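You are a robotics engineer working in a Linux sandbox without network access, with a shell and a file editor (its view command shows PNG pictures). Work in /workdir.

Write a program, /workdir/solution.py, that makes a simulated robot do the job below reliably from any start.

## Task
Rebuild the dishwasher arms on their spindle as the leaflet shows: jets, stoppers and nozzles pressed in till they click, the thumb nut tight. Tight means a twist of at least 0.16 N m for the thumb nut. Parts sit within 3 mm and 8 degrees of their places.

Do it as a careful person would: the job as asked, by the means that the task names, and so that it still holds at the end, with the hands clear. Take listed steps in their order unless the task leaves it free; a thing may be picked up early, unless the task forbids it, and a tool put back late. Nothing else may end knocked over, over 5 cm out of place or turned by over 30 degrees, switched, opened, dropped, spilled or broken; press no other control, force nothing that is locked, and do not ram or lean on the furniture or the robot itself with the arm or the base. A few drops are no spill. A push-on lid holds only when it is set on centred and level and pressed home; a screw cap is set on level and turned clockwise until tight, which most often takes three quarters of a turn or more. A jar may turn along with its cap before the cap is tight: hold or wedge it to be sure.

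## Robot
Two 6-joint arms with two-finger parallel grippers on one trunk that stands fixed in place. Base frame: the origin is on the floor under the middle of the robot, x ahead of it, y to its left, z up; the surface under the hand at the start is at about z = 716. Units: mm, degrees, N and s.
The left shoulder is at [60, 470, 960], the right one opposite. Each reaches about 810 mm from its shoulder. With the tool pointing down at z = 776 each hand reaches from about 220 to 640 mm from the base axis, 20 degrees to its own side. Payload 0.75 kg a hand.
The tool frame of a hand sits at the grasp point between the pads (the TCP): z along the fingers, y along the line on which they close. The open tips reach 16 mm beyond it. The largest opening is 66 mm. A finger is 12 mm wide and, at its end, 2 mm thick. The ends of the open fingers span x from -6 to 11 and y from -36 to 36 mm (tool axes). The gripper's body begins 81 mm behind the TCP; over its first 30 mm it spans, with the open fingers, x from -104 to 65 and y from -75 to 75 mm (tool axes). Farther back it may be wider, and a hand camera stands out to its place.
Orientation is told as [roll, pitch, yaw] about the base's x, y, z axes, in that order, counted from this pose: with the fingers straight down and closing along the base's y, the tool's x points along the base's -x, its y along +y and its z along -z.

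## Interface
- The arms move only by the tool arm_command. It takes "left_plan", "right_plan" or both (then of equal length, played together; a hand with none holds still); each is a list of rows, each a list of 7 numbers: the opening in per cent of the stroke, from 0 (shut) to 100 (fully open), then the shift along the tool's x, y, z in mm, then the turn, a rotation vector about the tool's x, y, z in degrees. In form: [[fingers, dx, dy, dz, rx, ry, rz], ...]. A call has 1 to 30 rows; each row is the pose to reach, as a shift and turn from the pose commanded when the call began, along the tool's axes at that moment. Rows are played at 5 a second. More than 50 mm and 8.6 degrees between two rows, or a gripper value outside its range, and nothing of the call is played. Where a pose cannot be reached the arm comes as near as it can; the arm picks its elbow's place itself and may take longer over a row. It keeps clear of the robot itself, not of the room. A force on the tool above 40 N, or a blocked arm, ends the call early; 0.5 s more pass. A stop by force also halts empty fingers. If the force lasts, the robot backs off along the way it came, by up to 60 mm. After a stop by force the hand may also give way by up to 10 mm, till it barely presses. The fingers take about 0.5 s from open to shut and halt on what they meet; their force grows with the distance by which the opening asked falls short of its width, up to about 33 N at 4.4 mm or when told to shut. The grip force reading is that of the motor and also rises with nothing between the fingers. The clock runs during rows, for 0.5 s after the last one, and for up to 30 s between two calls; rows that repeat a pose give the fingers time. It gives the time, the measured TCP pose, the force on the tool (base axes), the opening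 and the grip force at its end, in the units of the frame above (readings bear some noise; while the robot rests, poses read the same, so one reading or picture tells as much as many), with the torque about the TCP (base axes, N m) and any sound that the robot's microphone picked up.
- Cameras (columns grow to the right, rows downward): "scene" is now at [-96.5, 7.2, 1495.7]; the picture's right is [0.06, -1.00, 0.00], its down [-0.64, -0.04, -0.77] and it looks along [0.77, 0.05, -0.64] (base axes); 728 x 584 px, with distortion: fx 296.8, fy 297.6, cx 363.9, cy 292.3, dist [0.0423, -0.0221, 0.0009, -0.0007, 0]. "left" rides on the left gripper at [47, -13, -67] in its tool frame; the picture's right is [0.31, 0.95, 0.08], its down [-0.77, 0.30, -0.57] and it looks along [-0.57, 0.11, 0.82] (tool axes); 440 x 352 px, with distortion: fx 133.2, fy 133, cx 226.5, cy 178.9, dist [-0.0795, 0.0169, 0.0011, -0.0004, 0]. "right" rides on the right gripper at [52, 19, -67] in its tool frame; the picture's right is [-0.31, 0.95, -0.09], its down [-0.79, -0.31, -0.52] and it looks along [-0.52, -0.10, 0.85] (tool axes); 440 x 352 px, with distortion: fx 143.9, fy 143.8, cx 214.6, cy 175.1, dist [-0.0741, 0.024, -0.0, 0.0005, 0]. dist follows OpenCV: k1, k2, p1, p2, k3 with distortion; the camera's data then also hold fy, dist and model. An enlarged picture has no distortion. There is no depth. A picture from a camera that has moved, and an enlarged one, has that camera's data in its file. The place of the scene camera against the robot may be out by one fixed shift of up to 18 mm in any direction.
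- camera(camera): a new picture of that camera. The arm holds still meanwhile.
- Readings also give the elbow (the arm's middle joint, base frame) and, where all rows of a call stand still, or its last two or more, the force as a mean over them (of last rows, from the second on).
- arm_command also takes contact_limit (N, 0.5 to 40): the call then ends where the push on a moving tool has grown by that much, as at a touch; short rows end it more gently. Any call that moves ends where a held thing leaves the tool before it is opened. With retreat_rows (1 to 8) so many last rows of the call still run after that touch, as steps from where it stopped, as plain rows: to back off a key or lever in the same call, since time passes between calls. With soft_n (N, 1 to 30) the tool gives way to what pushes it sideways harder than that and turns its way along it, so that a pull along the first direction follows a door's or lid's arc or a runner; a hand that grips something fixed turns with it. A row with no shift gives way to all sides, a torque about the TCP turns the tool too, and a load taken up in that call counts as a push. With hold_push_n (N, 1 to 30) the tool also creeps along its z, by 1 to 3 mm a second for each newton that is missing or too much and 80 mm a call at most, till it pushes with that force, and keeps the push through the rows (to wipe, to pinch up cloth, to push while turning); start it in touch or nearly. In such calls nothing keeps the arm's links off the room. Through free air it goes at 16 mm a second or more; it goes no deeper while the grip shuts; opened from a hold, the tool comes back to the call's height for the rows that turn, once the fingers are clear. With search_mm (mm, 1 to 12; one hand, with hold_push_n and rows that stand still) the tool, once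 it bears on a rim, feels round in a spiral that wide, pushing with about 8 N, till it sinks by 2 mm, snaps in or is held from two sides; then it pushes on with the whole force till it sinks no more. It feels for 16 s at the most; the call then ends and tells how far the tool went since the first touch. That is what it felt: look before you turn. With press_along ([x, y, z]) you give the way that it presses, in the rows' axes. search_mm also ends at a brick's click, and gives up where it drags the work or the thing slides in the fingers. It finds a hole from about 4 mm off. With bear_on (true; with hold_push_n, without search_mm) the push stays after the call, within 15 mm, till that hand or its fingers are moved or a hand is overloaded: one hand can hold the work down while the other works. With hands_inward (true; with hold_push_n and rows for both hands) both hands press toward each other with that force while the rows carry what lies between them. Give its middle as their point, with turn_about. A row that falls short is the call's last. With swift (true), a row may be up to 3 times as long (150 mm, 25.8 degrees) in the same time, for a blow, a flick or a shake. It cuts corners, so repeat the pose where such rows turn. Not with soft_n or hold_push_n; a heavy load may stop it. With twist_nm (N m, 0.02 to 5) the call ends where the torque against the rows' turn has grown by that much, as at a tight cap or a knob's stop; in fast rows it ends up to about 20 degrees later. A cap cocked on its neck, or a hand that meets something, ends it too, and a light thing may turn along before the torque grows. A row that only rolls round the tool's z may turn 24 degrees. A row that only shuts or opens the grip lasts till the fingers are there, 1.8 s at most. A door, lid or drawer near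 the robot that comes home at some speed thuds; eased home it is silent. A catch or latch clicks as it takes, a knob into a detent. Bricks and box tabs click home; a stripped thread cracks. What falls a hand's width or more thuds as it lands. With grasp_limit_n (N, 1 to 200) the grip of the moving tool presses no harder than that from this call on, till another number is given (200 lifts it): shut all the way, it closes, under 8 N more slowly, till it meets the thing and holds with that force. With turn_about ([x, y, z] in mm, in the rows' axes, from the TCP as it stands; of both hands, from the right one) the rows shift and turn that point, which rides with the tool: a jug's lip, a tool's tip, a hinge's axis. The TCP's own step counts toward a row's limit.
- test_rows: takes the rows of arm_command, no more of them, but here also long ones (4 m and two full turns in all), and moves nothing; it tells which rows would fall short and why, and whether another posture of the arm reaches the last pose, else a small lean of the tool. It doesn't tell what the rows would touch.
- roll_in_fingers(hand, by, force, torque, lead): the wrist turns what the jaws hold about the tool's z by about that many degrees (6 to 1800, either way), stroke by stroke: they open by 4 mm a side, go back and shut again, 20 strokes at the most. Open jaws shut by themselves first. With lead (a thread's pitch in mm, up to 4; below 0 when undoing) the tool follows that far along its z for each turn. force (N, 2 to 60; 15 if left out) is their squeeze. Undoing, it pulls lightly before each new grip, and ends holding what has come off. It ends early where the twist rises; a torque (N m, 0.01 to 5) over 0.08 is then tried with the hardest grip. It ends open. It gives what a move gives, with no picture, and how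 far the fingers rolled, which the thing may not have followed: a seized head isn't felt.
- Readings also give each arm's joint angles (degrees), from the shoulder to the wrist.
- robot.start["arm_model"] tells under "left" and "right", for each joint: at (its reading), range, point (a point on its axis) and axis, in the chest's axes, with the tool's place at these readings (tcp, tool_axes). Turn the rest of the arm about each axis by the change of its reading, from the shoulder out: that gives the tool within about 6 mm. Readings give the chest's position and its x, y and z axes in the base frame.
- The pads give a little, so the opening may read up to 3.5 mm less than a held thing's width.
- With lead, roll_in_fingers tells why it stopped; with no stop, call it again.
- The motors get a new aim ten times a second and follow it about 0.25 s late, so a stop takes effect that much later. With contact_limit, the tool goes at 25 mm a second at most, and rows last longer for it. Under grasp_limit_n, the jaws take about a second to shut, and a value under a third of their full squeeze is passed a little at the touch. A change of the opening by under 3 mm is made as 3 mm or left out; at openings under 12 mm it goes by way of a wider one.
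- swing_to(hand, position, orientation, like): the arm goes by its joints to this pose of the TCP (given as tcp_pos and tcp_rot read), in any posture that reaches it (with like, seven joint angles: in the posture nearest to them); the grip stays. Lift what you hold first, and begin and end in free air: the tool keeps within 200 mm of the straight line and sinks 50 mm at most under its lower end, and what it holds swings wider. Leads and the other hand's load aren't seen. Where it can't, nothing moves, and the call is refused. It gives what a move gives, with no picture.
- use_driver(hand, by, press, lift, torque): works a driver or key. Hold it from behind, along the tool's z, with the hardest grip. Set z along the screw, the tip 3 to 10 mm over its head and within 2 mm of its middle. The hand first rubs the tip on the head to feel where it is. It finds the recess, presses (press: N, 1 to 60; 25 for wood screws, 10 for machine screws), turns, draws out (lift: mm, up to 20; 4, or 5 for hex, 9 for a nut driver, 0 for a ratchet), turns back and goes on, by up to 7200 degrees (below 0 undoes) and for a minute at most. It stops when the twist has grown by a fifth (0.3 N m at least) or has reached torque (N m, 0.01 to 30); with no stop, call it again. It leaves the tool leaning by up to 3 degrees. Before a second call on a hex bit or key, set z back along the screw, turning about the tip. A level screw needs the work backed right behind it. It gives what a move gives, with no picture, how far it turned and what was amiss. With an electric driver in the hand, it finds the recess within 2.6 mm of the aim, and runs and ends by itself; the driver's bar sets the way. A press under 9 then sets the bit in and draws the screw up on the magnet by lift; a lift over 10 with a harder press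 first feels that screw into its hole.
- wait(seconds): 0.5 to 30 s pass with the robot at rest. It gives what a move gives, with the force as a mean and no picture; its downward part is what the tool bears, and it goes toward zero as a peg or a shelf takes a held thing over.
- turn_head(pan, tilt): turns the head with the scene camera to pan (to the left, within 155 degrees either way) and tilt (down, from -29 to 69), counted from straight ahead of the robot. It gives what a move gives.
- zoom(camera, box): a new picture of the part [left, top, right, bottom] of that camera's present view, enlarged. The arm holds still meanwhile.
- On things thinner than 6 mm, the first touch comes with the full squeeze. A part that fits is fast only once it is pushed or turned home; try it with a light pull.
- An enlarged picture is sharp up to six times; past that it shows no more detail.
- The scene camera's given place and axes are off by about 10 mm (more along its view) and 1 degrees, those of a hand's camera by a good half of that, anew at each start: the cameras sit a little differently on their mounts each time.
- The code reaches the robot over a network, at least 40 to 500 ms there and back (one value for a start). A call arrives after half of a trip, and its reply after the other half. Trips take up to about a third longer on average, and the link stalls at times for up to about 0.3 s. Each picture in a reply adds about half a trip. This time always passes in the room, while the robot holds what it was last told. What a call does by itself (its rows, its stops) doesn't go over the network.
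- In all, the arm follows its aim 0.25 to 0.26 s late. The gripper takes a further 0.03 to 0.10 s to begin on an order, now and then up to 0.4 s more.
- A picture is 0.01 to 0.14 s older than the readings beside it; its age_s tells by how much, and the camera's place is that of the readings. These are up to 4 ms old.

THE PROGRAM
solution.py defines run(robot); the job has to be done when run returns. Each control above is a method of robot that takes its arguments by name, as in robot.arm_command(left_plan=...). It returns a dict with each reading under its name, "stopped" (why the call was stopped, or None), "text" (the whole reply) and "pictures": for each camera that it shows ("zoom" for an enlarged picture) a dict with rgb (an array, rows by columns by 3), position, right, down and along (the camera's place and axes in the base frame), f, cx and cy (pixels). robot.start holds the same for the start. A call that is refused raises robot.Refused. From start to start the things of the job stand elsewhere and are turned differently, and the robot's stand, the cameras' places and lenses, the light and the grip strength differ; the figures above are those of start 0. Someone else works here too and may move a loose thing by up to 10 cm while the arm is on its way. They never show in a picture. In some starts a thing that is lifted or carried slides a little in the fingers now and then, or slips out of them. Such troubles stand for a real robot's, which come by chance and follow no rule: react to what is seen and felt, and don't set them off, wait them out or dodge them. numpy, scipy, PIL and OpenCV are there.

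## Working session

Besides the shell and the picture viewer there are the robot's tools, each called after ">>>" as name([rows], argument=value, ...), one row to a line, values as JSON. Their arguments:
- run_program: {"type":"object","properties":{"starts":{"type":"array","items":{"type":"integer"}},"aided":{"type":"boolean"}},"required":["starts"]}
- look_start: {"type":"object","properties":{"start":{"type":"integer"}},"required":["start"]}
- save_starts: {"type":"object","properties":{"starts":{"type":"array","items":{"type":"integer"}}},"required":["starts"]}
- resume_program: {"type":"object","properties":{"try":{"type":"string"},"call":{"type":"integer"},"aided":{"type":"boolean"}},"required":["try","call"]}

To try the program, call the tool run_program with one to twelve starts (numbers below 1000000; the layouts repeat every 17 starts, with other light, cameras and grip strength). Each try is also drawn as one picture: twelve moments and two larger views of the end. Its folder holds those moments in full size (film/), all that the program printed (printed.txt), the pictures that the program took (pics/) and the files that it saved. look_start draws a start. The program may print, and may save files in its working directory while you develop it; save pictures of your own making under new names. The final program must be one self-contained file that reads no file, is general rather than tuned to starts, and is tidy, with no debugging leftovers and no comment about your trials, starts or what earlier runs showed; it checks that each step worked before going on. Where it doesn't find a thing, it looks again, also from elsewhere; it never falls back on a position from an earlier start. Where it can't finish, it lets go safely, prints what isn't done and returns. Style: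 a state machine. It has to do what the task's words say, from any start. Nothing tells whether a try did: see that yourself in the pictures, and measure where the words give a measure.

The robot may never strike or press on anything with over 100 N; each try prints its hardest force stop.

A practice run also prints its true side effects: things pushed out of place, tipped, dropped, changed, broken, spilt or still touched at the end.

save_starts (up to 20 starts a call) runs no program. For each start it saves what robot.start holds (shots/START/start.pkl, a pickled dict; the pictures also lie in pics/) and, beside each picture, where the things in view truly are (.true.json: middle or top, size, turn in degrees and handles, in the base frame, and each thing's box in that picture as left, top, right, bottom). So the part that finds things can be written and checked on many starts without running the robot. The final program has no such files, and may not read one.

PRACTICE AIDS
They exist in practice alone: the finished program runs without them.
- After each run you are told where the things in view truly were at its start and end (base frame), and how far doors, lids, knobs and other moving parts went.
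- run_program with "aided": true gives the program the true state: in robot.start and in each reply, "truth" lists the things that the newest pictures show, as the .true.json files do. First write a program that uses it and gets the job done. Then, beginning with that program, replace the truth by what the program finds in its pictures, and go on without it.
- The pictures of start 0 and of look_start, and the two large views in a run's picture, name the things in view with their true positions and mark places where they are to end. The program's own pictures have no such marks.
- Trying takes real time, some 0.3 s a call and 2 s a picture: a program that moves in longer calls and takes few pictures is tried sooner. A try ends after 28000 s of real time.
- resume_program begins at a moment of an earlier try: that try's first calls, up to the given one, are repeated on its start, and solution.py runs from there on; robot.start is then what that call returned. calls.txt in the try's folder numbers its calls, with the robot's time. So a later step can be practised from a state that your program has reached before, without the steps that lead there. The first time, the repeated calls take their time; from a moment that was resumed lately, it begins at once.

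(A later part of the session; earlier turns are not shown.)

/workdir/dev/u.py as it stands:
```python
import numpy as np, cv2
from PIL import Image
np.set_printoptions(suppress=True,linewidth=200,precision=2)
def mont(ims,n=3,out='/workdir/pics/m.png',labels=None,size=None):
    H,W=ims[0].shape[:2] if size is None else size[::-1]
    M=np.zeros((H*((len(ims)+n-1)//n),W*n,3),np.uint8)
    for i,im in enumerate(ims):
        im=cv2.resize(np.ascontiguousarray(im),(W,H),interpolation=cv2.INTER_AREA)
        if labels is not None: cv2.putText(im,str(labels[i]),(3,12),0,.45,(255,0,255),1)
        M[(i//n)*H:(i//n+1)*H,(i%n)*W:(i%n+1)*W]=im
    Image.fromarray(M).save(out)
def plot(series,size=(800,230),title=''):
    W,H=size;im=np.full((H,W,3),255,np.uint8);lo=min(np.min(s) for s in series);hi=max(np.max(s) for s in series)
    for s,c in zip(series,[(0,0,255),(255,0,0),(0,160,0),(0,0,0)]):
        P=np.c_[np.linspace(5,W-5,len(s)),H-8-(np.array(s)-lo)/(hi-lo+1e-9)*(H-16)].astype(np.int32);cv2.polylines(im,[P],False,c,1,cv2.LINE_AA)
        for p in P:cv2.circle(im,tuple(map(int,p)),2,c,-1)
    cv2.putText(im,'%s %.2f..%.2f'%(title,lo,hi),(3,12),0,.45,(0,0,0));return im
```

```bash
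cd /workdir && cat src/j_moves.py; cat dev/build.sh; cat dev/rp.py; cat dev/snap.py
```

```text
# ---------------------------------------------------------------- handling things

HEADROOM = 28
HOVER, *STAGES = 58, 42, 28, 17, 9, 3
PULL, MOST_PULLS = 17, 60    # N; of five seconds each
HALF_STROKE = 140 * DEG      # of the wrist
PITCH = 1.5
TIGHT, FIRM = .2, .26        # N m: the least twist that leaves no doubt, and the one aimed for
LEVEL = np.diag([1, 1, 0])


def travel(hand, target, tries=4):
    """Goes to a pose, over all that stands in the way."""
    relief, points, start = Relief(hand.bench, hand.held), gripper_skin(hand.width), hand.pose()
    if hand.held:
        points = np.vstack([points, apply(hand.held.offset(), thing_skin(hand.held.kind))])
    path = [nudged(start, gap(target, start) * share) for share in np.linspace(0, 1, 30)]
    height = HEADROOM + max(pose[2, 3] + relief.sunk(apply(pose, points), 14).max() for pose in path)
    over_here, over_there = (shifted(pose, UP * max(height - pose[2, 3], 5)) for pose in (start, target))
    try:
        if min(hand.angles[4], hand.angles_for(target)[4]) < 0:
            hand.flip(shifted(over_here, UP * 40), shifted(over_there, UP * 40), target)
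        else:
            hand.cross(over_here, over_there, target)
        with suppress(hand.robot.Refused):
            hand.swing(hand.goal)
    except Halted:
        if not tries:
            raise
        travel(hand, target, tries - 1)


def park(hand):
    if not hand.anchor and length(hand.angles - hand.home) > 15 * DEG:
        travel(hand, hand.parent.pose() @ hand.chain.pose(hand.home))


def rise(hand, height):
    target = shifted(hand.pose(), UP * height)
    try:
        hand.move(target, min(height / 2, 15), lifting=1)
    except Halted:
        hand.move(target, 3, lifting=.5)


def peer_at(hands, spot, distance, leans):
    """Takes a hand to so far from a spot, with its camera on it, and gives the view from there."""
    holds = [pinching((0, 0, 0), bearing, lean * DEG) @ frame(unit(EYE - PINCH) * distance) for bearing in BEARINGS for lean in leans]
    _, hand, hold, goal = easiest(hands, [frame(spot)], holds, STROKE, Relief(hands[0].bench))
    park(hand.other())
    hand.opening = STROKE
    travel(hand, goal @ hold)
    view = hand.view()
    view.absorb(list(hand.fingers.values()) + hand.bench.known())
    return view


def sight(hand, *things):
    """Looks with the hand's camera. Gives those of the things that show neither where they are believed to be nor close by."""
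    view, belief, lost = hand.view(), hand.belief, set()
    scores = view.absorb(list(hand.fingers.values()) + hand.bench.known())
    for thing in things:
        if scores.get(thing, 1) < MATCH:
            before = belief.cov.copy()
            thing.unsettle(10)
            if view.absorb(hand.bench.riders(thing)).get(thing, 0) < MATCH:
                belief.cov = before
                lost.add(thing)
                log('RES lost', thing.kind.name, round(scores[thing], 2))
    return lost


def insist(lost):
    for thing in lost:
        thing.found = thing.in_hand() or thing.kind in ARMS and thing.parent is not None
        raise Lost(f'the {thing.kind.name} is not where it should be')


def above(hand, pose, height, aside=0.0):
    """A pose from which the hand can sink to this one without any joint turning back against its friction."""
    wrist = hand.chain.to_wrist(inverse(hand.parent.pose()) @ pose)
    arc = -(wrist[2] + height / 2) / length(wrist[:2]) * height
    outward = np.clip(aside, arc, arc + height / 2 * np.tan(hand.angles_for(pose)[2] / 2))
    return shifted(pose, turn(UP * heading(wrist)) @ (outward, .8 * aside * hand.side, height))


def slanting(hand, pose, height):
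    return above(hand, pose, height, .1 * height ** 1.26)


def approach(hand, target, point, *watched):
    """Brings a point of the tool to just over its place at the pose that target() gives, and watches things on the way."""
    travel(hand, slanting(hand, target(), HOVER))
    hand.reset_trim()
    lost = set(watched)
    for height in STAGES:
        first = height == STAGES[0]
        hand.lower(slanting(hand, target(), height), point, .8 if first else np.diag([.5, .5, .35]), not first)
        for thing in watched:
            thing.unsettle(2 if first else .1)
        lost &= sight(hand, *watched)
        if not first:
            insist(lost)
        log('   stage', height, (apply(hand.pose(), point) - apply(slanting(hand, target(), height), point)).round(1))


def centre(hand, goal, rim):
    """Sinks the held thing past a rim, so high over its goal, in small steps: each only when it is well over its place."""
    thing = hand.held
    height = (thing.pose() - goal())[2, 3]
    for _ in range(30):
        hand.lower(shifted(goal(), UP * height) @ inverse(thing.offset()), thing.offset()[:3, 3], .6 * LEVEL)
        sight(hand)
        off = (thing.pose() - goal())[:3, 3] - UP * rim
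        log('   centre', round(height - rim, 1), off.round(1))
        if off[2] < -1 or height < rim - 6:
            return
        if length(off[:2]) < .3 + .2 * abs(height - rim):
            height -= max(off[2] / 3, 1.3)


def rub_in(hand, goal, rim):
    """Rubs the held thing on a rim, so high over its goal, in a growing spiral till it drops past."""
    thing = hand.held
    target = shifted(goal, UP * (rim - 4)) @ inverse(thing.offset())
    for angle in np.arange(0, 1440, 45) * DEG:
        aside = turn(UP * angle)[:, 0] * angle / 8
        hand.lower(nudged(target, np.r_[aside, np.cross(target[:3, 2], aside) / hand.chain.hand]), thing.offset()[:3, 3], .2 * LEVEL)
        if (thing.pose() - goal)[2, 3] < rim - 1.5:
            break
    log('RES rubbed', round(angle / DEG), (thing.pose() - goal)[:3, 3] - UP * rim)


def sink(hand, goal, push):
    """Lowers the held thing toward a pose till it comes to rest and is pushed so hard. Gives the height that is left."""
    target, point, free = goal @ inverse(hand.held.offset()), hand.held.offset()[:3, 3], 3
    top = height = left = (hand.held.pose() - goal)[2, 3]
    while left > -3 and left - height < 30:
        stride = np.clip(min(top - left, left) / 2, 3, 10)
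        height -= stride
        before, left = left, height + hand.lower(shifted(target, UP * height), point, .3 * LEVEL, by_wrist=False)[2]
        hand.trim[3:] -= .3 * gap(hand.pose(), target)[3:]
        log('   sink', round(height), (apply(hand.pose(), point) - apply(target, point)).round(1), round(hand.force[2] - free, 1), (gap(hand.pose(), target)[3:] / DEG).round(1))
        if before - left > .7 * stride:
            free = max(hand.force[2], 1)
        elif hand.force[2] - free > (push if before - left < .25 * stride else 22) and left - height > push:
            break
    return left


def surround(hand, thing, hold, opening, top):
    """Goes down with open fingers till the tool has the pose hold on a thing; top is the height at which they get to it."""
    hand.opening = opening
    entry = top - apply(thing.pose() @ hold, PINCH)[2]
    approach(hand, lambda: above(hand, thing.pose() @ hold, entry), PINCH, thing)
    for height in np.linspace(entry + STAGES[-1], 0, int(entry / 6) + 2)[1:]:
        miss = hand.lower(above(hand, thing.pose() @ hold, height), PINCH, .5)
        log('   final', miss.round(1))
    if length(miss) > 5:
        raise Trouble(f'the fingers did not get round the {thing.kind.name}')


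def grasp(hand, thing, hold):
    surround(hand, thing, hold, thing.kind.across(hold) + SPARE_OPENING, apply(thing.pose(), thing.kind.corners)[:, 2].max())
    hand.shut()
    if abs(hand.width - thing.kind.across(hold)) > 6:
        raise Trouble(f'the fingers missed the {thing.kind.name}')


def pick(hand, thing, hold):
    grasp(hand, thing, hold)
    thing.unsettle(1.5)
    sight(hand, thing)
    thing.hang_on(hand)
    thing.unsettle()
    hand.held = thing
    log('   held', thing.offset()[:3, 3], thing.offset()[:3, 2])


def clearance(plug, rack, seat):
    """How far a plug is out of its seat in a rack."""
    return apply(inverse(rack.pose() @ seat), plug.pose()[:3, 3])[2]


def comes_free(hand, rack, seat):
    """Lifts the held plug from its seat. Tells whether the rack has stayed on the bench."""
    rise(hand, STEM + 6)
    places = [(rack, None, flat(*rack.pose()[:2, 3], 0, yaw_of(rack.pose())), spread(4, 0, 0, 3)),
              (rack, None, hand.held.pose() @ inverse(seat), spread(3, 3, 3, 3))]
    if not hand.bench.choose(places, [hand.view(1.2)], MATCH):
        raise Trouble('the rack is not where it was')
    log('   clearance', apply(inverse(rack.pose() @ seat), hand.held.pose()[:3, 3]), rack.pose()[2])
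    return clearance(hand.held, rack, seat) > STEM - 2


def creeps_free(hand, rack, seat):
    """Pulls steadily at the held plug, no harder than the steadied rack stays down for. Tells whether it came out."""
    plug, start, pull = hand.held, hand.pose(), PULL / 2
    for _ in range(MOST_PULLS):
        if (rack.pose() @ seat)[2, 3] < seat[2, 3] + 2:
            hand.move(shifted(start, UP * clearance(plug, rack, seat)), lifting=1, push=-pull)
            pull = min(pull + 3, PULL)
        hand.read(hand.robot.wait(seconds=5))
        plug.unsettle()
        rack.loosen(spread(1.5, 1, 1, 2))
        sight(hand, plug, rack)
        log('   pull', round(clearance(plug, rack, seat), 1), round((rack.pose() @ seat)[2, 3] - seat[2, 3], 1), round(hand.pose()[2, 3] - start[2, 3], 1), hand.force.round(), _state(hand))
        if clearance(plug, rack, seat) > STEM + 1:
            log('RES drawn after', _)
            return True
    return False


def bring(hand, goal, entry, *watched):
    """Carries the held thing to just over the place where it first meets its seat, so high over the goal."""
    thing = hand.held
    approach(hand, lambda: shifted(goal(), UP * entry) @ inverse(thing.offset()), thing.offset()[:3, 3], thing, *watched)
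    log('   held', thing.offset()[:3, 3], thing.offset()[:3, 2])


def slide(hand, way, hold, height):
    """Takes a rack along a way, so high over the bench top; hold is the tool's pose on the rack."""
    for pose in way[1:]:
        hand.glide(shifted(pose, UP * height) @ hold)
        log('   slide', (gap(hand.pose() @ inverse(hold), pose) / MM_AND_DEGREES).round(1))


def wound_back(hand, pose):
    """A pose of the tool, turned about its axis so that the wrist has a whole clockwise stroke before it."""
    return pose @ flat(0, 0, 0, -HALF_STROKE - hand.angles_for(pose)[5])


def twirl(hand, twists, push=0.0):
    """Turns the held nut for a stroke, or till it is firm. Gives the twist beyond the usual one, which is the wrist's friction."""
    nut = hand.held
    hold, pose = inverse(nut.offset()), flat(*nut.pose()[:3, 3], yaw_of(nut.pose()))
    most, stiff = 0, 0
    while hand.angles[5] < HALF_STROKE - 10 * DEG and most < FIRM and stiff < 7:
        step = 5 if stiff else 20
        pose = pose @ flat(0, 0, -PITCH * step / 360, -step * DEG)
        hand.lower(pose @ hold, PINCH, 0, push=push)
        twists.append(hand.twist)
        excess = twists[-2:] - np.median(twists)
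        most, stiff = max(most, excess.mean()), stiff + 1 if excess.max() > .1 else 0
    log('RES twirl', round(most, 2), round(np.median(twists), 2), np.round(twists[-5:], 2), round(hand.angles[5] / DEG), hand.heard)
    return most


def let_go(hand):
    """Takes the load off the arm, then opens the fingers."""
    hand.move(hand.pose(), lifting=.35)
    hand.open_to(hand.width + SPARE_OPENING + 1)
    hand.held = hand.anchor = None


def release(hand, parent, local, deviations):
    """Leaves the held thing on a parent. Gives it as lost if it doesn't show there."""
    thing = hand.held
    let_go(hand)
    thing.put(parent, local, deviations)
    rise(hand, 30)
    return sight(hand, thing)


#!/bin/bash
# build.sh [final | dev | experiment.py]
cd /workdir
if [ "$1" = final ]; then cat src/[a-y]_*.py > solution.py
elif [ "$1" = dev ]; then cat src/[a-y]_*.py dev/debug.py > solution.py
else cat src/[a-y]_*.py "$1" dev/debug.py > solution.py; fi
python3 -m py_compile solution.py && wc -l solution.py
# rp.py RUN calls...: replays from the last snapshot and draws those pictures with the belief
import os;os.environ['OPENBLAS_NUM_THREADS']='1'
import sys,pickle
from u import *
import lib
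d='/workdir/runs/'+sys.argv[1];start,rec,files=lib.recpics(d);want=[min(i for i in files if i>=int(a)) for a in sys.argv[2:]]
snap=pickle.load(open(d+'/snap.pkl','rb'));n0=max(n for n in snap if n<min(want))
class End(BaseException):pass
class Mock:
    class Refused(Exception):pass
    i=n0
    def __getattr__(s,n):
        def f(**kw):
            if s.i>=len(rec) or s.i>=max(want):raise End()
            m,k,r=rec[s.i];s.i+=1
            if m!=n:print('diverged at',s.i,m,n);raise End()
            if isinstance(r,str):raise s.Refused(r)
            if n=='zoom':r['pictures']['zoom']['rgb']=np.array(Image.open(files[s.i]).convert('RGB'))
            if n=='camera':r['pictures']['scene']['rgb']=np.zeros((584,728,3),np.uint8)
            return r
        return f
m=Mock();m.start=start;ims={}
def hook(view,sc):
    if m.i in want:ims[m.i]=lib.drawv(view)
G={'_HOOK':hook};exec(compile(open(os.environ.get('SOL',d+'/solution.py')).read(),'solution.py','exec'),G)
G['_Spy'](m);G['_REC']+=rec[:n0];job=G['_load'](snap[n0])
try:G.get('_jobrun',G['Job'].run)(job)
except End:pass
open('/tmp/replay.txt','w').write('\n'.join(G['_LOG'])+'\n')
os.system('rm -f /workdir/pics/m.png')
if ims:n=len(ims);mont(list(ims.values()),min(n,3),labels=list(ims),size=(660,528) if n<3 else (440,352))
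import os;os.environ['OPENBLAS_NUM_THREADS']='1'
import pickle,glob,sys
import numpy as np
def load(run,n,sol=None):
    d='/workdir/runs/'+run;G={'_HOOK':lambda *a:0}
    src=open(sol).read() if sol else ''.join(open(f).read() for f in sorted(glob.glob('/workdir/src/[a-y]_*.py')))+open('/workdir/dev/debug.py').read()
    exec(compile(src,'solution.py','exec'),G);st,rec=pickle.load(open(d+'/rec.pkl','rb'))
    G['_Spy'](type('R',(),dict(start=st,Refused=KeyError)));S=pickle.load(open(d+'/snap.pkl','rb'))
    return G,G['_load'](S[max(k for k in S if k<=n)]),rec
```

```bash
cd /workdir && ls runs | grep 053 && dev/lg 053_start24 1440 2100 'see\|] *arm_ [rl] [0-9]' | cut -c1-170 | grep -v 'stage\|final\|sink\|centre' | head -120
```

```text
053_start17
053_start20
053_start22
053_start23
053_start24
053_start26
053_start30
053_start31
053_start33
053_start35
[1446] STATE press 1929.0 real 2133
[1451] push 12 [11.3 11.3 14.9] [-0.1 0.3 4.2] [5. 0.2] [5.2 -2.2]
[1453] push 16 [-9.5 -8.7 11.6] [0.1 -0. 0.1] [5.3 -0.6] [5.7 -2.9]
[1453] RES pressed 16 0.1 snap
[1457] STATE choose 1942.8 real 2165
[1461] swin r {'position': [318.77 -464.09 1029.62] 'orientation': [1.97 -0.64 0.45]} -> [318.2 -464.1 1030.9] F [1 2 7] w 25.2 
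[1462] STATE align 1953.3 real 2173
[1462] RES skew wash arm -3.8
[1464] swin r {'position': [475.37 -356.26 849.44] 'orientation': [-0.68 -1.63 85.72]} -> [471.5 -356.7 846.5] F [-8 -2 4] w 65.2 
[1480] STATE choose 1978.4 real 2201
[1482] swin r {'position': [321.78 -464.49 1029.38] 'orientation': [2.36 0.46 0.74]} -> [321.8 -464.2 1025.9] F [7 1 6] w 65.9 
[1483] STATE align 1984.8 real 2206
[1483] RES skew rinse arm -1.8
[1485] swin r {'position': [478.06 -320.46 887.57] 'orientation': [-0.01 -1.87 86.46]} -> [474.6 -322.1 884.1] F [-12 -4 2] w 65.9 
[1500] RES lost rinse arm 0.5
[1500] TROUBLE the rinse arm is not where it should be
[1500] STATE recover 2010.4 real 2233
[1501] wait r {'seconds': 1.0} -> [455.6 -313.8 860.9] F [0 0 -10] w 65.9 
[1501] STATE free_hands 2013.2 real 2234
[1503] swin r {'position': [320.79 -464.54 1029.16] 'orientation': [2.3 -0.28 0.7]} -> [321.3 -465.0 1027.2] F [6 0 7] w 65.9 
[1503] STATE search 2018.4 real 2237
[1510] STATE choose 2018.4 real 2246
[1511] STATE align 2018.4 real 2248
[1511] RES skew wash arm -1.1
[1513] swin r {'position': [477.18 -356.07 849.22] 'orientation': [-0.73 -1.61 86.25]} -> [473.1 -357.9 845.9] F [-10 -4 4] w 65.9 
[1528] STATE choose 2050.0 real 2272
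[1530] swin r {'position': [320.79 -465.55 1029.24] 'orientation': [2.34 0.0 0.51]} -> [320.6 -465.2 1024.6] F [7 1 4] w 65.9 
[1531] PLAN thumb nut (0 0 103) inf None
[1531] RELAY 3.0 0.0 left 20 [290. -14.]
[1531] STATE fetch 2056.4 real 2277
[1535] swin l {'position': [593.58 141.12 802.6] 'orientation': [4.39 -19.53 -34.17]} -> [590.0 144.0 794.7] F [-9 6 4] w 42.5 
[1549] held [5.79 0.01 21.61] [-0.34 -0. -0.94]
[1550] STATE pass_on 2085.2 real 2297
[1552] swin l {'position': [302.25 -4.43 798.51] 'orientation': [2.64 -17.5 -94.4]} -> [302.9 -2.8 794.6] F [4 -4 4] w 30.2 
[1562] held [4.97 -0.02 22.25] [-0.31 0.03 -0.95]
[1567] STATE choose 2105.7 real 2319
[1569] swin l {'position': [318.62 477.81 1032.26] 'orientation': [3.4 0.51 -2.94]} -> [315.3 477.5 1029.6] F [-9 -2 -3] w 42.5 
[1570] PLAN thumb nut (0 0 103) 0.0 ('right' 0)
[1570] STATE fetch 2111.8 real 2323
[1572] swin r {'position': [303.55 14.82 803.65] 'orientation': [2.09 -0.41 60.99]} -> [302.3 9.1 796.6] F [-10 -21 3] w 42.1 
[1574] RES lost thumb nut 0.0
[1576] RES lost thumb nut 0.0
[1576] TROUBLE the thumb nut is not where it should be
[1576] STATE recover 2121.5 real 2330
[1577] wait r {'seconds': 1.0} -> [293.0 9.5 774.6] F [2 3 5] w 42.1 
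[1577] STATE free_hands 2124.2 real 2331
[1579] swin r {'position': [320.43 -466.33 1029.17] 'orientation': [2.16 -0.47 0.34]} -> [318.7 -465.3 1026.4] F [-4 0 -2] w 42.1 
[1579] STATE search 2129.6 real 2334
[1586] STATE choose 2129.6 real 2342
[1587] PLAN thumb nut (0 0 103) inf None
[1587] RELAY 1.6 0.0 left 15 [290. -14.]
[1587] STATE fetch 2129.6 real 2345
[1589] swin l {'position': [616.65 241.34 803.94] 'orientation': [4.2 -14.63 -23.85]} -> [614.8 243.7 798.5] F [-1 0 5] w 42.5 
[1603] held [4.77 -0.61 20.66] [-0.25 0.01 -0.97]
[1604] STATE pass_on 2159.0 real 2360
[1607] swin l {'position': [304.28 -6.05 797.19] 'orientation': [3.41 -12.19 -94.12]} -> [304.5 -2.9 791.8] F [-1 4 4] w 30.6 
[1617] held [3.98 -0.24 21.45] [-0.17 0. -0.99]
[1622] STATE choose 2181.0 real 2379
[1624] swin l {'position': [319.06 477.11 1029.46] 'orientation': [3.56 0.39 -3.22]} -> [318.5 478.1 1029.5] F [2 1 7] w 42.5 
[1625] PLAN thumb nut (0 0 103) 0.0 ('right' 0)
[1625] STATE fetch 2187.2 real 2383
[1627] swin r {'position': [303.5 12.42 803.62] 'orientation': [2.09 -0.05 50.96]} -> [302.8 7.8 795.7] F [-8 -14 2] w 42.1 
[1641] held [-1.43 0.03 20.15] [0.01 -0. -1.]
[1642] STATE screw 2210.2 real 2399
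[1645] swin r {'position': [479.22 -178.1 915.26] 'orientation': [-1.87 -0.33 175.38]} -> [478.4 -178.0 912.6] F [3 3 5] w 30.2 
[1655] held [-2.68 -0.11 21.6] [0.05 0.06 -1.]
[1684] RES twirl 0.04 0.1 [0.1 0.1 0.01 0.06 0.08] 143 snap
[1686] RES nut pulled 113.8 [-1.4 -0.7 -9.4]
[1690] STATE tighten 2273.1 real 2463
[1694] swin r {'position': [479.64 -180.43 910.36] 'orientation': [-2.21 -1.31 174.53]} -> [478.9 -181.0 905.2] F [-10 -7 0] w 42.5 
[1708] held [0.39 -0.67 21.91] [0.03 0.02 -1.]
[1722] RES twirl 0.03 0.09 [0.1 0.07 0.08 0.09 0.11] 140 snap
[1726] RES nut at [2.1 2.38 105.29]
[1726] STATE tighten 2328.6 real 2505
[1730] swin r {'position': [481.33 -180.07 910.07] 'orientation': [-2.24 -1.38 174.41]} -> [479.1 -179.9 907.8] F [0 0 5] w 42.8 
[1744] held [0.07 -0.29 20.59] [0.04 0.02 -1.]
[1758] RES twirl 0.07 0.09 [0.16 0.07 0.08 0.09 0.07] 140 snap
[1762] RES nut at [3.18 4.71 104.84]
[1762] STATE tighten 2384.5 real 2547
[1766] swin r {'position': [483.49 -181.29 910.02] 'orientation': [-2.18 -1.39 174.2]} -> [481.8 -181.2 907.5] F [-2 -1 4] w 42.8 
[1780] held [1.91 -0.16 19.81] [0.09 0.02 -1.]
[1794] RES twirl 0.07 0.09 [0.13 0.11 0.11 0.07 0.11] 141 snap
[1798] RES lost thumb nut 0.07
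[1798] RES nut at [0. 0. 103.67]
[1798] STATE tighten 2441.9 real 2600
[1802] swin r {'position': [479.41 -177.36 907.27] 'orientation': [-2.17 -1.37 174.8]} -> [479.5 -178.6 905.9] F [4 3 6] w 42.5 
[1816] held [-0.49 -0.46 20.37] [0.02 0.01 -1.]
[1834] RES twirl 0.11 0.1 [0.15 0.12 0.08 0.14 0.1] 144 snap
[1838] RES lost thumb nut 0.07
[1838] RES nut at [-0. 0. 102.51]
[1838] STATE tighten 2502.2 real 2681
[1842] swin r {'position': [478.79 -176.36 906.46] 'orientation': [-1.81 -1.25 175.24]} -> [477.6 -176.4 904.2] F [3 1 6] w 42.5 
[1844] RES lost thumb nut 0.05
[1856] held [0.63 -0.34 17.55] [0.04 0.02 -1.]
[1870] RES twirl 0.02 0.1 [0.08 0.08 0.07 0.1 0.07] 139 snap
[1874] RES lost thumb nut 0.12
[1874] RES nut at [-0. -0. 101.34]
[1874] STATE tighten 2559.7 real 2788
[1878] swin r {'position': [479.44 -176.6 904.87] 'orientation': [-1.87 -1.1 175.23]} -> [478.6 -177.2 903.3] F [3 2 6] w 42.5 
[1880] RES lost thumb nut 0.05
[1882] RES lost thumb nut 0.05
[1882] TROUBLE the thumb nut is not where it should be
[1882] STATE recover 2577.3 real 2799
[1883] wait r {'seconds': 1.0} -> [473.1 -170.5 876.2] F [4 3 5] w 42.5 
[1883] STATE free_hands 2580.1 real 2800
[1886] swin r {'position': [319.2 -466.45 1029.2] 'orientation': [2.07 -0.38 -0.25]} -> [319.5 -466.5 1026.2] F [9 1 6] w 42.5 
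[1886] STATE search 2589.4 real 2806
[1893] STATE calibrate 2589.4 real 2815
[1895] swin r {'position': [375.34 -429.16 858.89] 'orientation': [0.21 -9.92 7.3]} -> [374.9 -430.5 859.9] F [2 -2 7] w 60.5 
[1896] RES lock 2 0.75
[1898] swin r {'position': [405.91 -416.81 830.63] 'orientation': [1.09 -0.46 6.21]} -> [400.0 -418.6 827.2] F [-13 -3 5] w 50.4 
[1899] RES lock 1 1.0
[1901] swin r {'position': [433.97 -417.77 801.46] 'orientation': [0.68 -20.88 40.82]} -> [433.8 -417.0 799.4] F [5 1 4] w 35.3 
[1902] RES lock 3 0.9
[1904] swin r {'position': [446.68 -413.84 790.74] 'orientation': [1.45 0.28 -28.43]} -> [443.5 -415.4 788.6] F [-6 -2 5] w 45.4 
[1905] RES lock 3 0.91
[1907] swin r {'position': [319.7 -465.12 1030.76] 'orientation': [2.32 -0.49 0.16]} -> [319.8 -465.0 1025.1] F [2 1 -4] w 45.4 
[1909] swin l {'position': [325.36 157.39 860.48] 'orientation': [-0.04 -9.84 -49.66]} -> [322.7 162.6 855.9] F [-8 9 2] w 59.4 
[1910] RES lock 1 1.0
[1912] swin l {'position': [353.47 139.8 829.98] 'orientation': [2.04 0.59 -54.95]} -> [350.0 142.6 821.8] F [-4 4 -1] w 49.7 
```

```bash
cd /workdir && cat src/b_solids.py; cat dev/debug.py
```

```text
# ---------------------------------------------------------------- solids and their outlines

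# For each paint, the mix of red, green, blue and warmth that is higher inside an outline than outside.
BRIGHT, BLACK, BLUE, RED, YELLOW, NAVY, BRASS = range(7)
PAINT_MIX = np.array([[.5, 0, .5, 0], [.2, -1.3, -.1, 0], [-.8, 0, .6, 0], [.6, -.8, 0, 0], [.8, 0, -.8, 0],
                      [-.3, -1, 1, 0], [0, 0, 0, 1]], np.float32)


def ring(radius, spacing):
    """Outward and tangent directions round a level circle."""
    count = int(np.clip(2 * np.pi * radius / spacing, 12, 72))
    angles = (np.arange(count) + .5) * 2 * np.pi / count
    outward = np.c_[np.cos(angles), np.sin(angles), np.zeros(count)]
    return outward, np.cross(UP, outward)


def slab_span(start, rays, low, high):
    """Where rays enter and leave the range low..high of one coordinate."""
    rays = np.where(np.abs(rays) < 1e-9, 1e-9, rays)
    first, second = (low - start) / rays, (high - start) / rays
    return np.minimum(first, second), np.maximum(first, second)


class Solid:
    """A convex piece of a thing, in the thing's frame."""
    paint, bevels, corners = BLACK, (0.0, 0.0), None

    def outline(self, eye, spacing):
        """The edges to look for from the eye: runs of points, tangents and outward directions."""
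        return []

    def hides(self, eye, rays, grow):
        """Where rays from the eye enter and leave the solid, grown by so much."""
        return np.ones(len(rays)), np.zeros(len(rays))


class Block(Solid):
    """A centred box, seen by the rim of its top."""

    def __init__(self, paint, long, wide, bottom, top):
        self.paint = paint
        self.low, self.high = np.array([-long / 2, -wide / 2, bottom]), np.array([long / 2, wide / 2, top])
        self.corners = np.array(list(itertools.product(*zip(self.low, self.high))))

    def outline(self, eye, spacing):
        parts = []
        for axis, side in itertools.product((0, 1), (-1, 1)):
            along, outward = np.eye(3)[axis], side * np.eye(3)[1 - axis]
            half = self.high[axis] - 1.5
            steps = np.linspace(-half, half, int(np.clip(2 * half / spacing, 3, 130)))
            points = outward * self.high[1 - axis] + UP * self.high[2] + steps[:, None] * along
            parts.append((points, np.tile(along, (len(steps), 1)), np.tile(outward, (len(steps), 1))))
        return parts

    def hides(self, eye, rays, grow):
        spans = [slab_span(eye[i], rays[:, i], self.low[i] - grow, self.high[i] + grow) for i in range(3)]
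        return np.max([s[0] for s in spans], 0), np.min([s[1] for s in spans], 0)


class Slab(Block):
    """A painted box, seen by its silhouette."""

    def outline(self, eye, spacing):
        return [(points - UP * (self.high - self.low) * ((eye - points[0]) @ outward[0] > 0), tangents, outward)
                for points, tangents, outward in super().outline(eye, spacing)]


class Post(Solid):
    """An upright cylinder that only hides what is behind it."""

    def __init__(self, paint, diameter, bottom, top, x=0.0, y=0.0):
        self.paint, self.radius, self.bottom, self.top = paint, diameter / 2, bottom, top
        self.centre = np.array([x, y, 0.0])
        self.corners = np.vstack([self.centre + ring(self.radius, 5)[0] * self.radius + UP * z for z in (bottom, top)])

    def hides(self, eye, rays, grow):
        offset = (eye - self.centre)[:2]
        a = (rays[:, :2] ** 2).sum(1) + 1e-9
        b = rays[:, :2] @ offset
        square = b * b - a * (offset @ offset - (self.radius + grow) ** 2)
        root = np.where(square > 0, np.sqrt(np.abs(square)), -1.0)
        enter, leave = slab_span(eye[2], rays[:, 2], self.bottom - grow, self.top + grow)
        return np.maximum(enter, (-b - root) / a), np.minimum(leave, (-b + root) / a)


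class Disc(Post):
    """A cylinder with mirroring sides, seen by the rim of its top."""

    def outline(self, eye, spacing):
        outward, tangents = ring(self.radius, spacing)
        return [(self.centre + outward * self.radius + UP * self.top, tangents, outward)]


class Drum(Post):
    """A painted cylinder with bevelled ends, seen by its silhouette."""

    def __init__(self, paint, diameter, bottom, top, bevels=(0.0, 0.0)):
        super().__init__(paint, diameter, bottom, top)
        self.bevels = bevels

    def outline(self, eye, spacing):
        outward, tangents = ring(self.radius, spacing)
        (lower, upper), r = self.bevels, self.radius
        corners = [(r - lower, self.bottom), (r, self.bottom + lower), (r, self.top - upper), (r - upper, self.top)]
        faces = [(0, -1), (1, -1), (1, 0), (1, 1), (0, 1)]
        parts = []
        for (radius, z), before, after in zip(corners, faces, faces[1:]):
            points = outward * radius + UP * z
            normals = [outward * side + UP * rise for side, rise in (before, after)]
            facing = [((eye - points) * normal).sum(1) > 0 for normal in normals]
            edge = facing[0] != facing[1]
            parts.append((points[edge], tangents[edge], unit(normals[0] + normals[1])[edge]))
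        away = length(eye[:2])
        if away > 1.5 * r:
            low, high = self.bottom + lower, self.top - upper
            count = int(np.clip((high - low) * away / length(eye) / spacing, 1, 12))
            heights = low + (np.arange(count) + .5) / count * (high - low)
            for side in (-1, 1):
                normal = turn(UP * (heading(eye) + side * np.arccos(r / away)))[:, 0]
                parts.append((normal * r + heights[:, None] * UP, np.tile(UP, (count, 1)), np.tile(normal, (count, 1))))
        return parts


class Step(Drum):
    """One of two drums of a piece: where it shows against its mate, there is no edge."""
    mate = None

    def outline(self, eye, spacing):
        return [tuple(column[np.greater(*self.mate.hides(eye, run[0] - eye, .3))] for column in run)
                for run in super().outline(eye, spacing)]


class Hole(Solid):
    """The mouth of a bore in a top face."""

    def __init__(self, paint, diameter, z, x=0.0):
        self.paint, self.radius, self.centre = paint, diameter / 2, np.array([x, 0.0, z])

    def outline(self, eye, spacing):
        if eye[2] <= self.centre[2]:
            return []
        outward, tangents = ring(self.radius, spacing)
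        return [(self.centre + outward * self.radius, tangents, -outward)]


class Hull(Solid):
    """The hull of rectangles, each given as its z, its span in x and its span in y."""

    def __init__(self, sections, side=1):
        self.side = side
        self.corners = np.array([(x, side * y, z) for z, xs, ys in sections for x in xs for y in ys], float)
        self.planes = ConvexHull(self.corners).equations

    def hides(self, eye, rays, grow):
        speed = rays @ self.planes[:, :3].T + 1e-9
        cross = (grow - self.planes @ np.r_[eye, 1]) / speed
        return np.where(speed < 0, cross, -np.inf).max(1), np.where(speed > 0, cross, np.inf).min(1)


class Blade(Hull):
    """The tapered end of a finger, seen by three of its edges."""

    def outline(self, eye, spacing):
        edges = [((7.46, 1.87, 16), (.202, .44, -1), (1, 1, 0), 2, 30)]
        if self.side * eye[1] < -6:
            edges += [((-2.46, -.07, 16), (-.354, .098, -1), (-1, 0, 0), 2, 40),
                      ((2.5, -.07, 16), (.5, 0, 0), (0, 0, 1), -7, 7)]
        mirror = np.array([1, self.side, 1])
        parts = []
        for origin, along, outward, first, last in edges:
            points = origin + np.arange(first, last + .1, 2)[:, None] * along
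            parts.append(tuple(np.broadcast_to(v, points.shape) * mirror for v in (points, along, outward)))
        return parts



# ================= development only
import pickle as _pk, traceback as _tb, time as _time, io as _io, base64 as _b64, zlib as _zl
np.set_printoptions(suppress=True,linewidth=200,precision=2)
_T0=_time.time();_LOG=[];_REC=[];_SNAP={};_SPY=[None]
def log(*a):
    _LOG.append('[%d] '%len(_REC)+' '.join(str(x) for x in a))
def _state(hand):
    r=_REC[-1][2];p=apply(hand.reading,UP*20)
    T=sorted([t for t in r.get('truth',[]) if t['size'][2]==22 and length((t['centre']-p)[:2])<125],key=lambda t:length((t['centre']-p)[:2]))
    if len(T)<2:return ''
    S=np.array([t['centre']+[t['tilt'],t['yaw']] for t in T],float)
    return np.r_[S[:,2]-S[:,2].min(),S[0,3],S[0,4],heading(S[1:,:2].mean(0)-S[0,:2])/DEG].astype(int)
def _strip(r):
    r=dict(r);r['pictures']={k:{a:b for a,b in v.items() if a!='rgb'} for k,v in (r.get('pictures') or {}).items()};return r
class _Spy:
    def __init__(s,robot): s._r=robot;s.start=robot.start;s.Refused=robot.Refused;_SPY[0]=s
    def __getattr__(s,n):
        def f(**kw):
            try:r=getattr(s._r,n)(**kw)
            except s.Refused as e:
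                _REC.append((n,kw,str(e)));log('REFUSED',n,e);raise
            _REC.append((n,kw,_strip(r)))
            if n not in('zoom','camera','test_rows'):
                h=kw.get('hand') or ('left' if 'left_plan' in kw else 'right');rows=kw.get(h+'_plan')
                extra={k:v for k,v in r.items() if not any(w in k for w in('truth','allow','mean','tcp_','wrist_f','ft_t','gripper_','joint ang','elbow','chest','head pan','text','pictures','stopped','time_s','stops so'))}
                log(n[:4],h[0],len(rows) if rows else '',np.round(rows[-1][:4]).astype(int) if rows else '',{k:np.round(np.array(v,float),2).tolist() for k,v in kw.items() if 'plan' not in k and k not in('hand','like')} or '','->',r.get(h+'_tcp_pos'),'F',np.round(r.get(h+'_wrist_force')).astype(int),'w',r.get(h+'_gripper_width'),r.get('stopped') or '',extra or '')
            return r
        return f
_absorb=View.absorb
def _abs(self,things,*a,**k):
    before=self.camera.pose();sc=_absorb(self,things,*a,**k)
    if sc:log('   see',' '.join('%s:%d'%(t.kind.name.split()[0][:4],100*v) for t,v in sc.items()),'cam',(gap(self.camera.pose(),before)/MM_AND_DEGREES).round(1))
    if '_HOOK' in globals():_HOOK(self,sc)
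    return sc
View.absorb=_abs
def _dump(job):
    names={id(v):k for k,v in globals().items() if isinstance(v,Kind) or (isinstance(v,type) and k in('Job','Bench','Hand','Link','Thing','Belief','Chain','Seat','Plan','State','Worker','Lost'))}
    names.update({id(v):'FINGERS[%d]'%k for k,v in FINGERS.items()});names[id(_SPY[0])]='_SPY[0]'
    class P(_pk.Pickler):
        def persistent_id(s,o):
            if isinstance(o,np.ndarray) and o.dtype==np.uint8 and o.ndim==3:return 'np.zeros(%r,np.uint8)'%(o.shape,)
            return names.get(id(o))
    f=_io.BytesIO();P(f).dump(job);return _zl.compress(f.getvalue())
def _load(data):
    class U(_pk.Unpickler):
        def persistent_load(s,k):return eval(k,globals())
    return U(_io.BytesIO(_zl.decompress(data))).load()
def _wrap(name):
    g=getattr(Job,name)
    def f(self):
        log('STATE',name,next((r['time_s'] for _,_,r in _REC[::-1] if not isinstance(r,str) and 'time_s' in r),0),'real',int(_time.time()-_T0))
        if '_HOOK' not in globals():_SNAP[len(_REC)]=_SNAP.get(len(_REC)) or _dump(self)
        return g(self)
    setattr(Job,name,f)
for _s in State:
    if hasattr(Job,_s.name.lower()):_wrap(_s.name.lower())
def _trouble(self,*a):
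    Exception.__init__(self,*a);log('TROUBLE',*a)
Trouble.__init__=_trouble
_run=run
def run(robot):
    try:
        spy=_Spy(robot)
        if '_RESUME' in globals():
            r=robot.start;ks=[np.array(k) for k in(r.get('right_tcp_pos'),(r.get('pictures') or {}).get('zoom',{}).get('position')) if k is not None]
            job=_load(_b64.b64decode(_RESUME[min(_RESUME,key=lambda k:min(length(q-k) for q in ks))]));globals().get('_experiment',Job.run)(job)
        else:_run(spy)
    except Exception:
        log(_tb.format_exc());print(_tb.format_exc()[-260:])
    if '_HOOK' not in globals():
        open('log.txt','w').write('\n'.join(_LOG)+'\n');_pk.dump((robot.start,_REC),open('rec.pkl','wb'));_pk.dump(_SNAP,open('snap.pkl','wb'))
```

```bash
cd /workdir/dev && python3 rp.py 053_start24 1795 1798 1804 1808 1812 1838 2>&1 | tail -3; dev=1; grep -n 'see' /tmp/replay.txt | tail -22 | cut -c1-160
```

```text
7:[1768]    see fing:97 fing:100 spin:70 wash:90 rins:85 rack:100 thum:100 nozz:100 nozz:99 nozz:100 nozz:80 cam [-0.7  0.4  0.9 -0.2 -0.3  0. ]
10:[1770]    see fing:100 fing:100 spin:71 wash:90 rins:86 thum:100 stop:100 nozz:100 nozz:99 nozz:100 cam [ 0.2  0.1  0.2 -0.  -0.1 -0. ]
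13:[1772]    see fing:100 fing:100 spin:65 wash:89 rins:80 thum:100 nozz:99 nozz:99 nozz:97 cam [-0.1  0.   0.1 -0.  -0.1 -0. ]
16:[1774]    see fing:100 fing:100 spin:64 wash:88 rins:78 thum:98 nozz:99 nozz:98 nozz:99 cam [-0.1 -0.1  0.1  0.  -0.  -0. ]
19:[1776]    see fing:100 fing:100 spin:62 wash:85 rins:74 thum:98 jet:80 nozz:97 nozz:98 nozz:95 cam [ 0.2  0.   0.1  0.  -0.1 -0. ]
25:[1780]    see fing:96 fing:88 spin:65 wash:86 rins:73 thum:91 nozz:99 nozz:90 cam [-0.2  0.  -0.2  0.  -0.1 -0. ]
45:[1798]    see fing:100 fing:100 spin:75 wash:76 rins:63 thum:7 nozz:93 nozz:99 nozz:92 cam [-0.5  1.4  0.1 -0.3 -0.2 -0.1]
46:[1798]    see thum:8 cam [0. 0. 0. 0. 0. 0.]
55:[1804]    see fing:100 fing:100 spin:68 wash:91 rins:77 rack:100 thum:8 stop:98 nozz:100 nozz:100 nozz:100 cam [-0.6  0.7  0.9 -0.2 -0.3 -0. ]
56:[1804]    see thum:76 cam [-0.1  0.1  0.1 -0.  -0.   0. ]
59:[1806]    see fing:94 fing:100 spin:65 wash:88 rins:81 thum:95 nozz:99 nozz:99 nozz:99 cam [-0.2 -0.2  0.2 -0.  -0.2 -0. ]
62:[1808]    see fing:93 fing:100 spin:64 wash:86 rins:78 thum:92 nozz:99 nozz:99 cam [-0.  -0.   0.1  0.  -0.1 -0. ]
65:[1810]    see fing:93 fing:100 spin:62 wash:86 rins:72 thum:86 nozz:97 nozz:97 cam [-0.1  0.   0.2 -0.  -0.1  0. ]
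68:[1812]    see fing:93 fing:100 spin:60 wash:85 rins:70 thum:86 jet:99 nozz:97 nozz:96 cam [-0.  -0.1  0.1  0.  -0.1 -0. ]
74:[1816]    see fing:86 fing:93 spin:57 wash:82 rins:68 spac:100 thum:68 jet:100 jet:100 jet:100 jet:100 nozz:97 nozz:92 cam [-0.1  0.3  0.1 -0.1 -0.1  0. ]
98:[1838]    see fing:100 fing:100 spin:28 wash:46 rins:18 thum:6 nozz:0 nozz:10 nozz:0 cam [ 0.1  0.  -0.   0.1 -0.1  0.2]
99:[1838]    see thum:7 cam [0. 0. 0. 0. 0. 0.]
```

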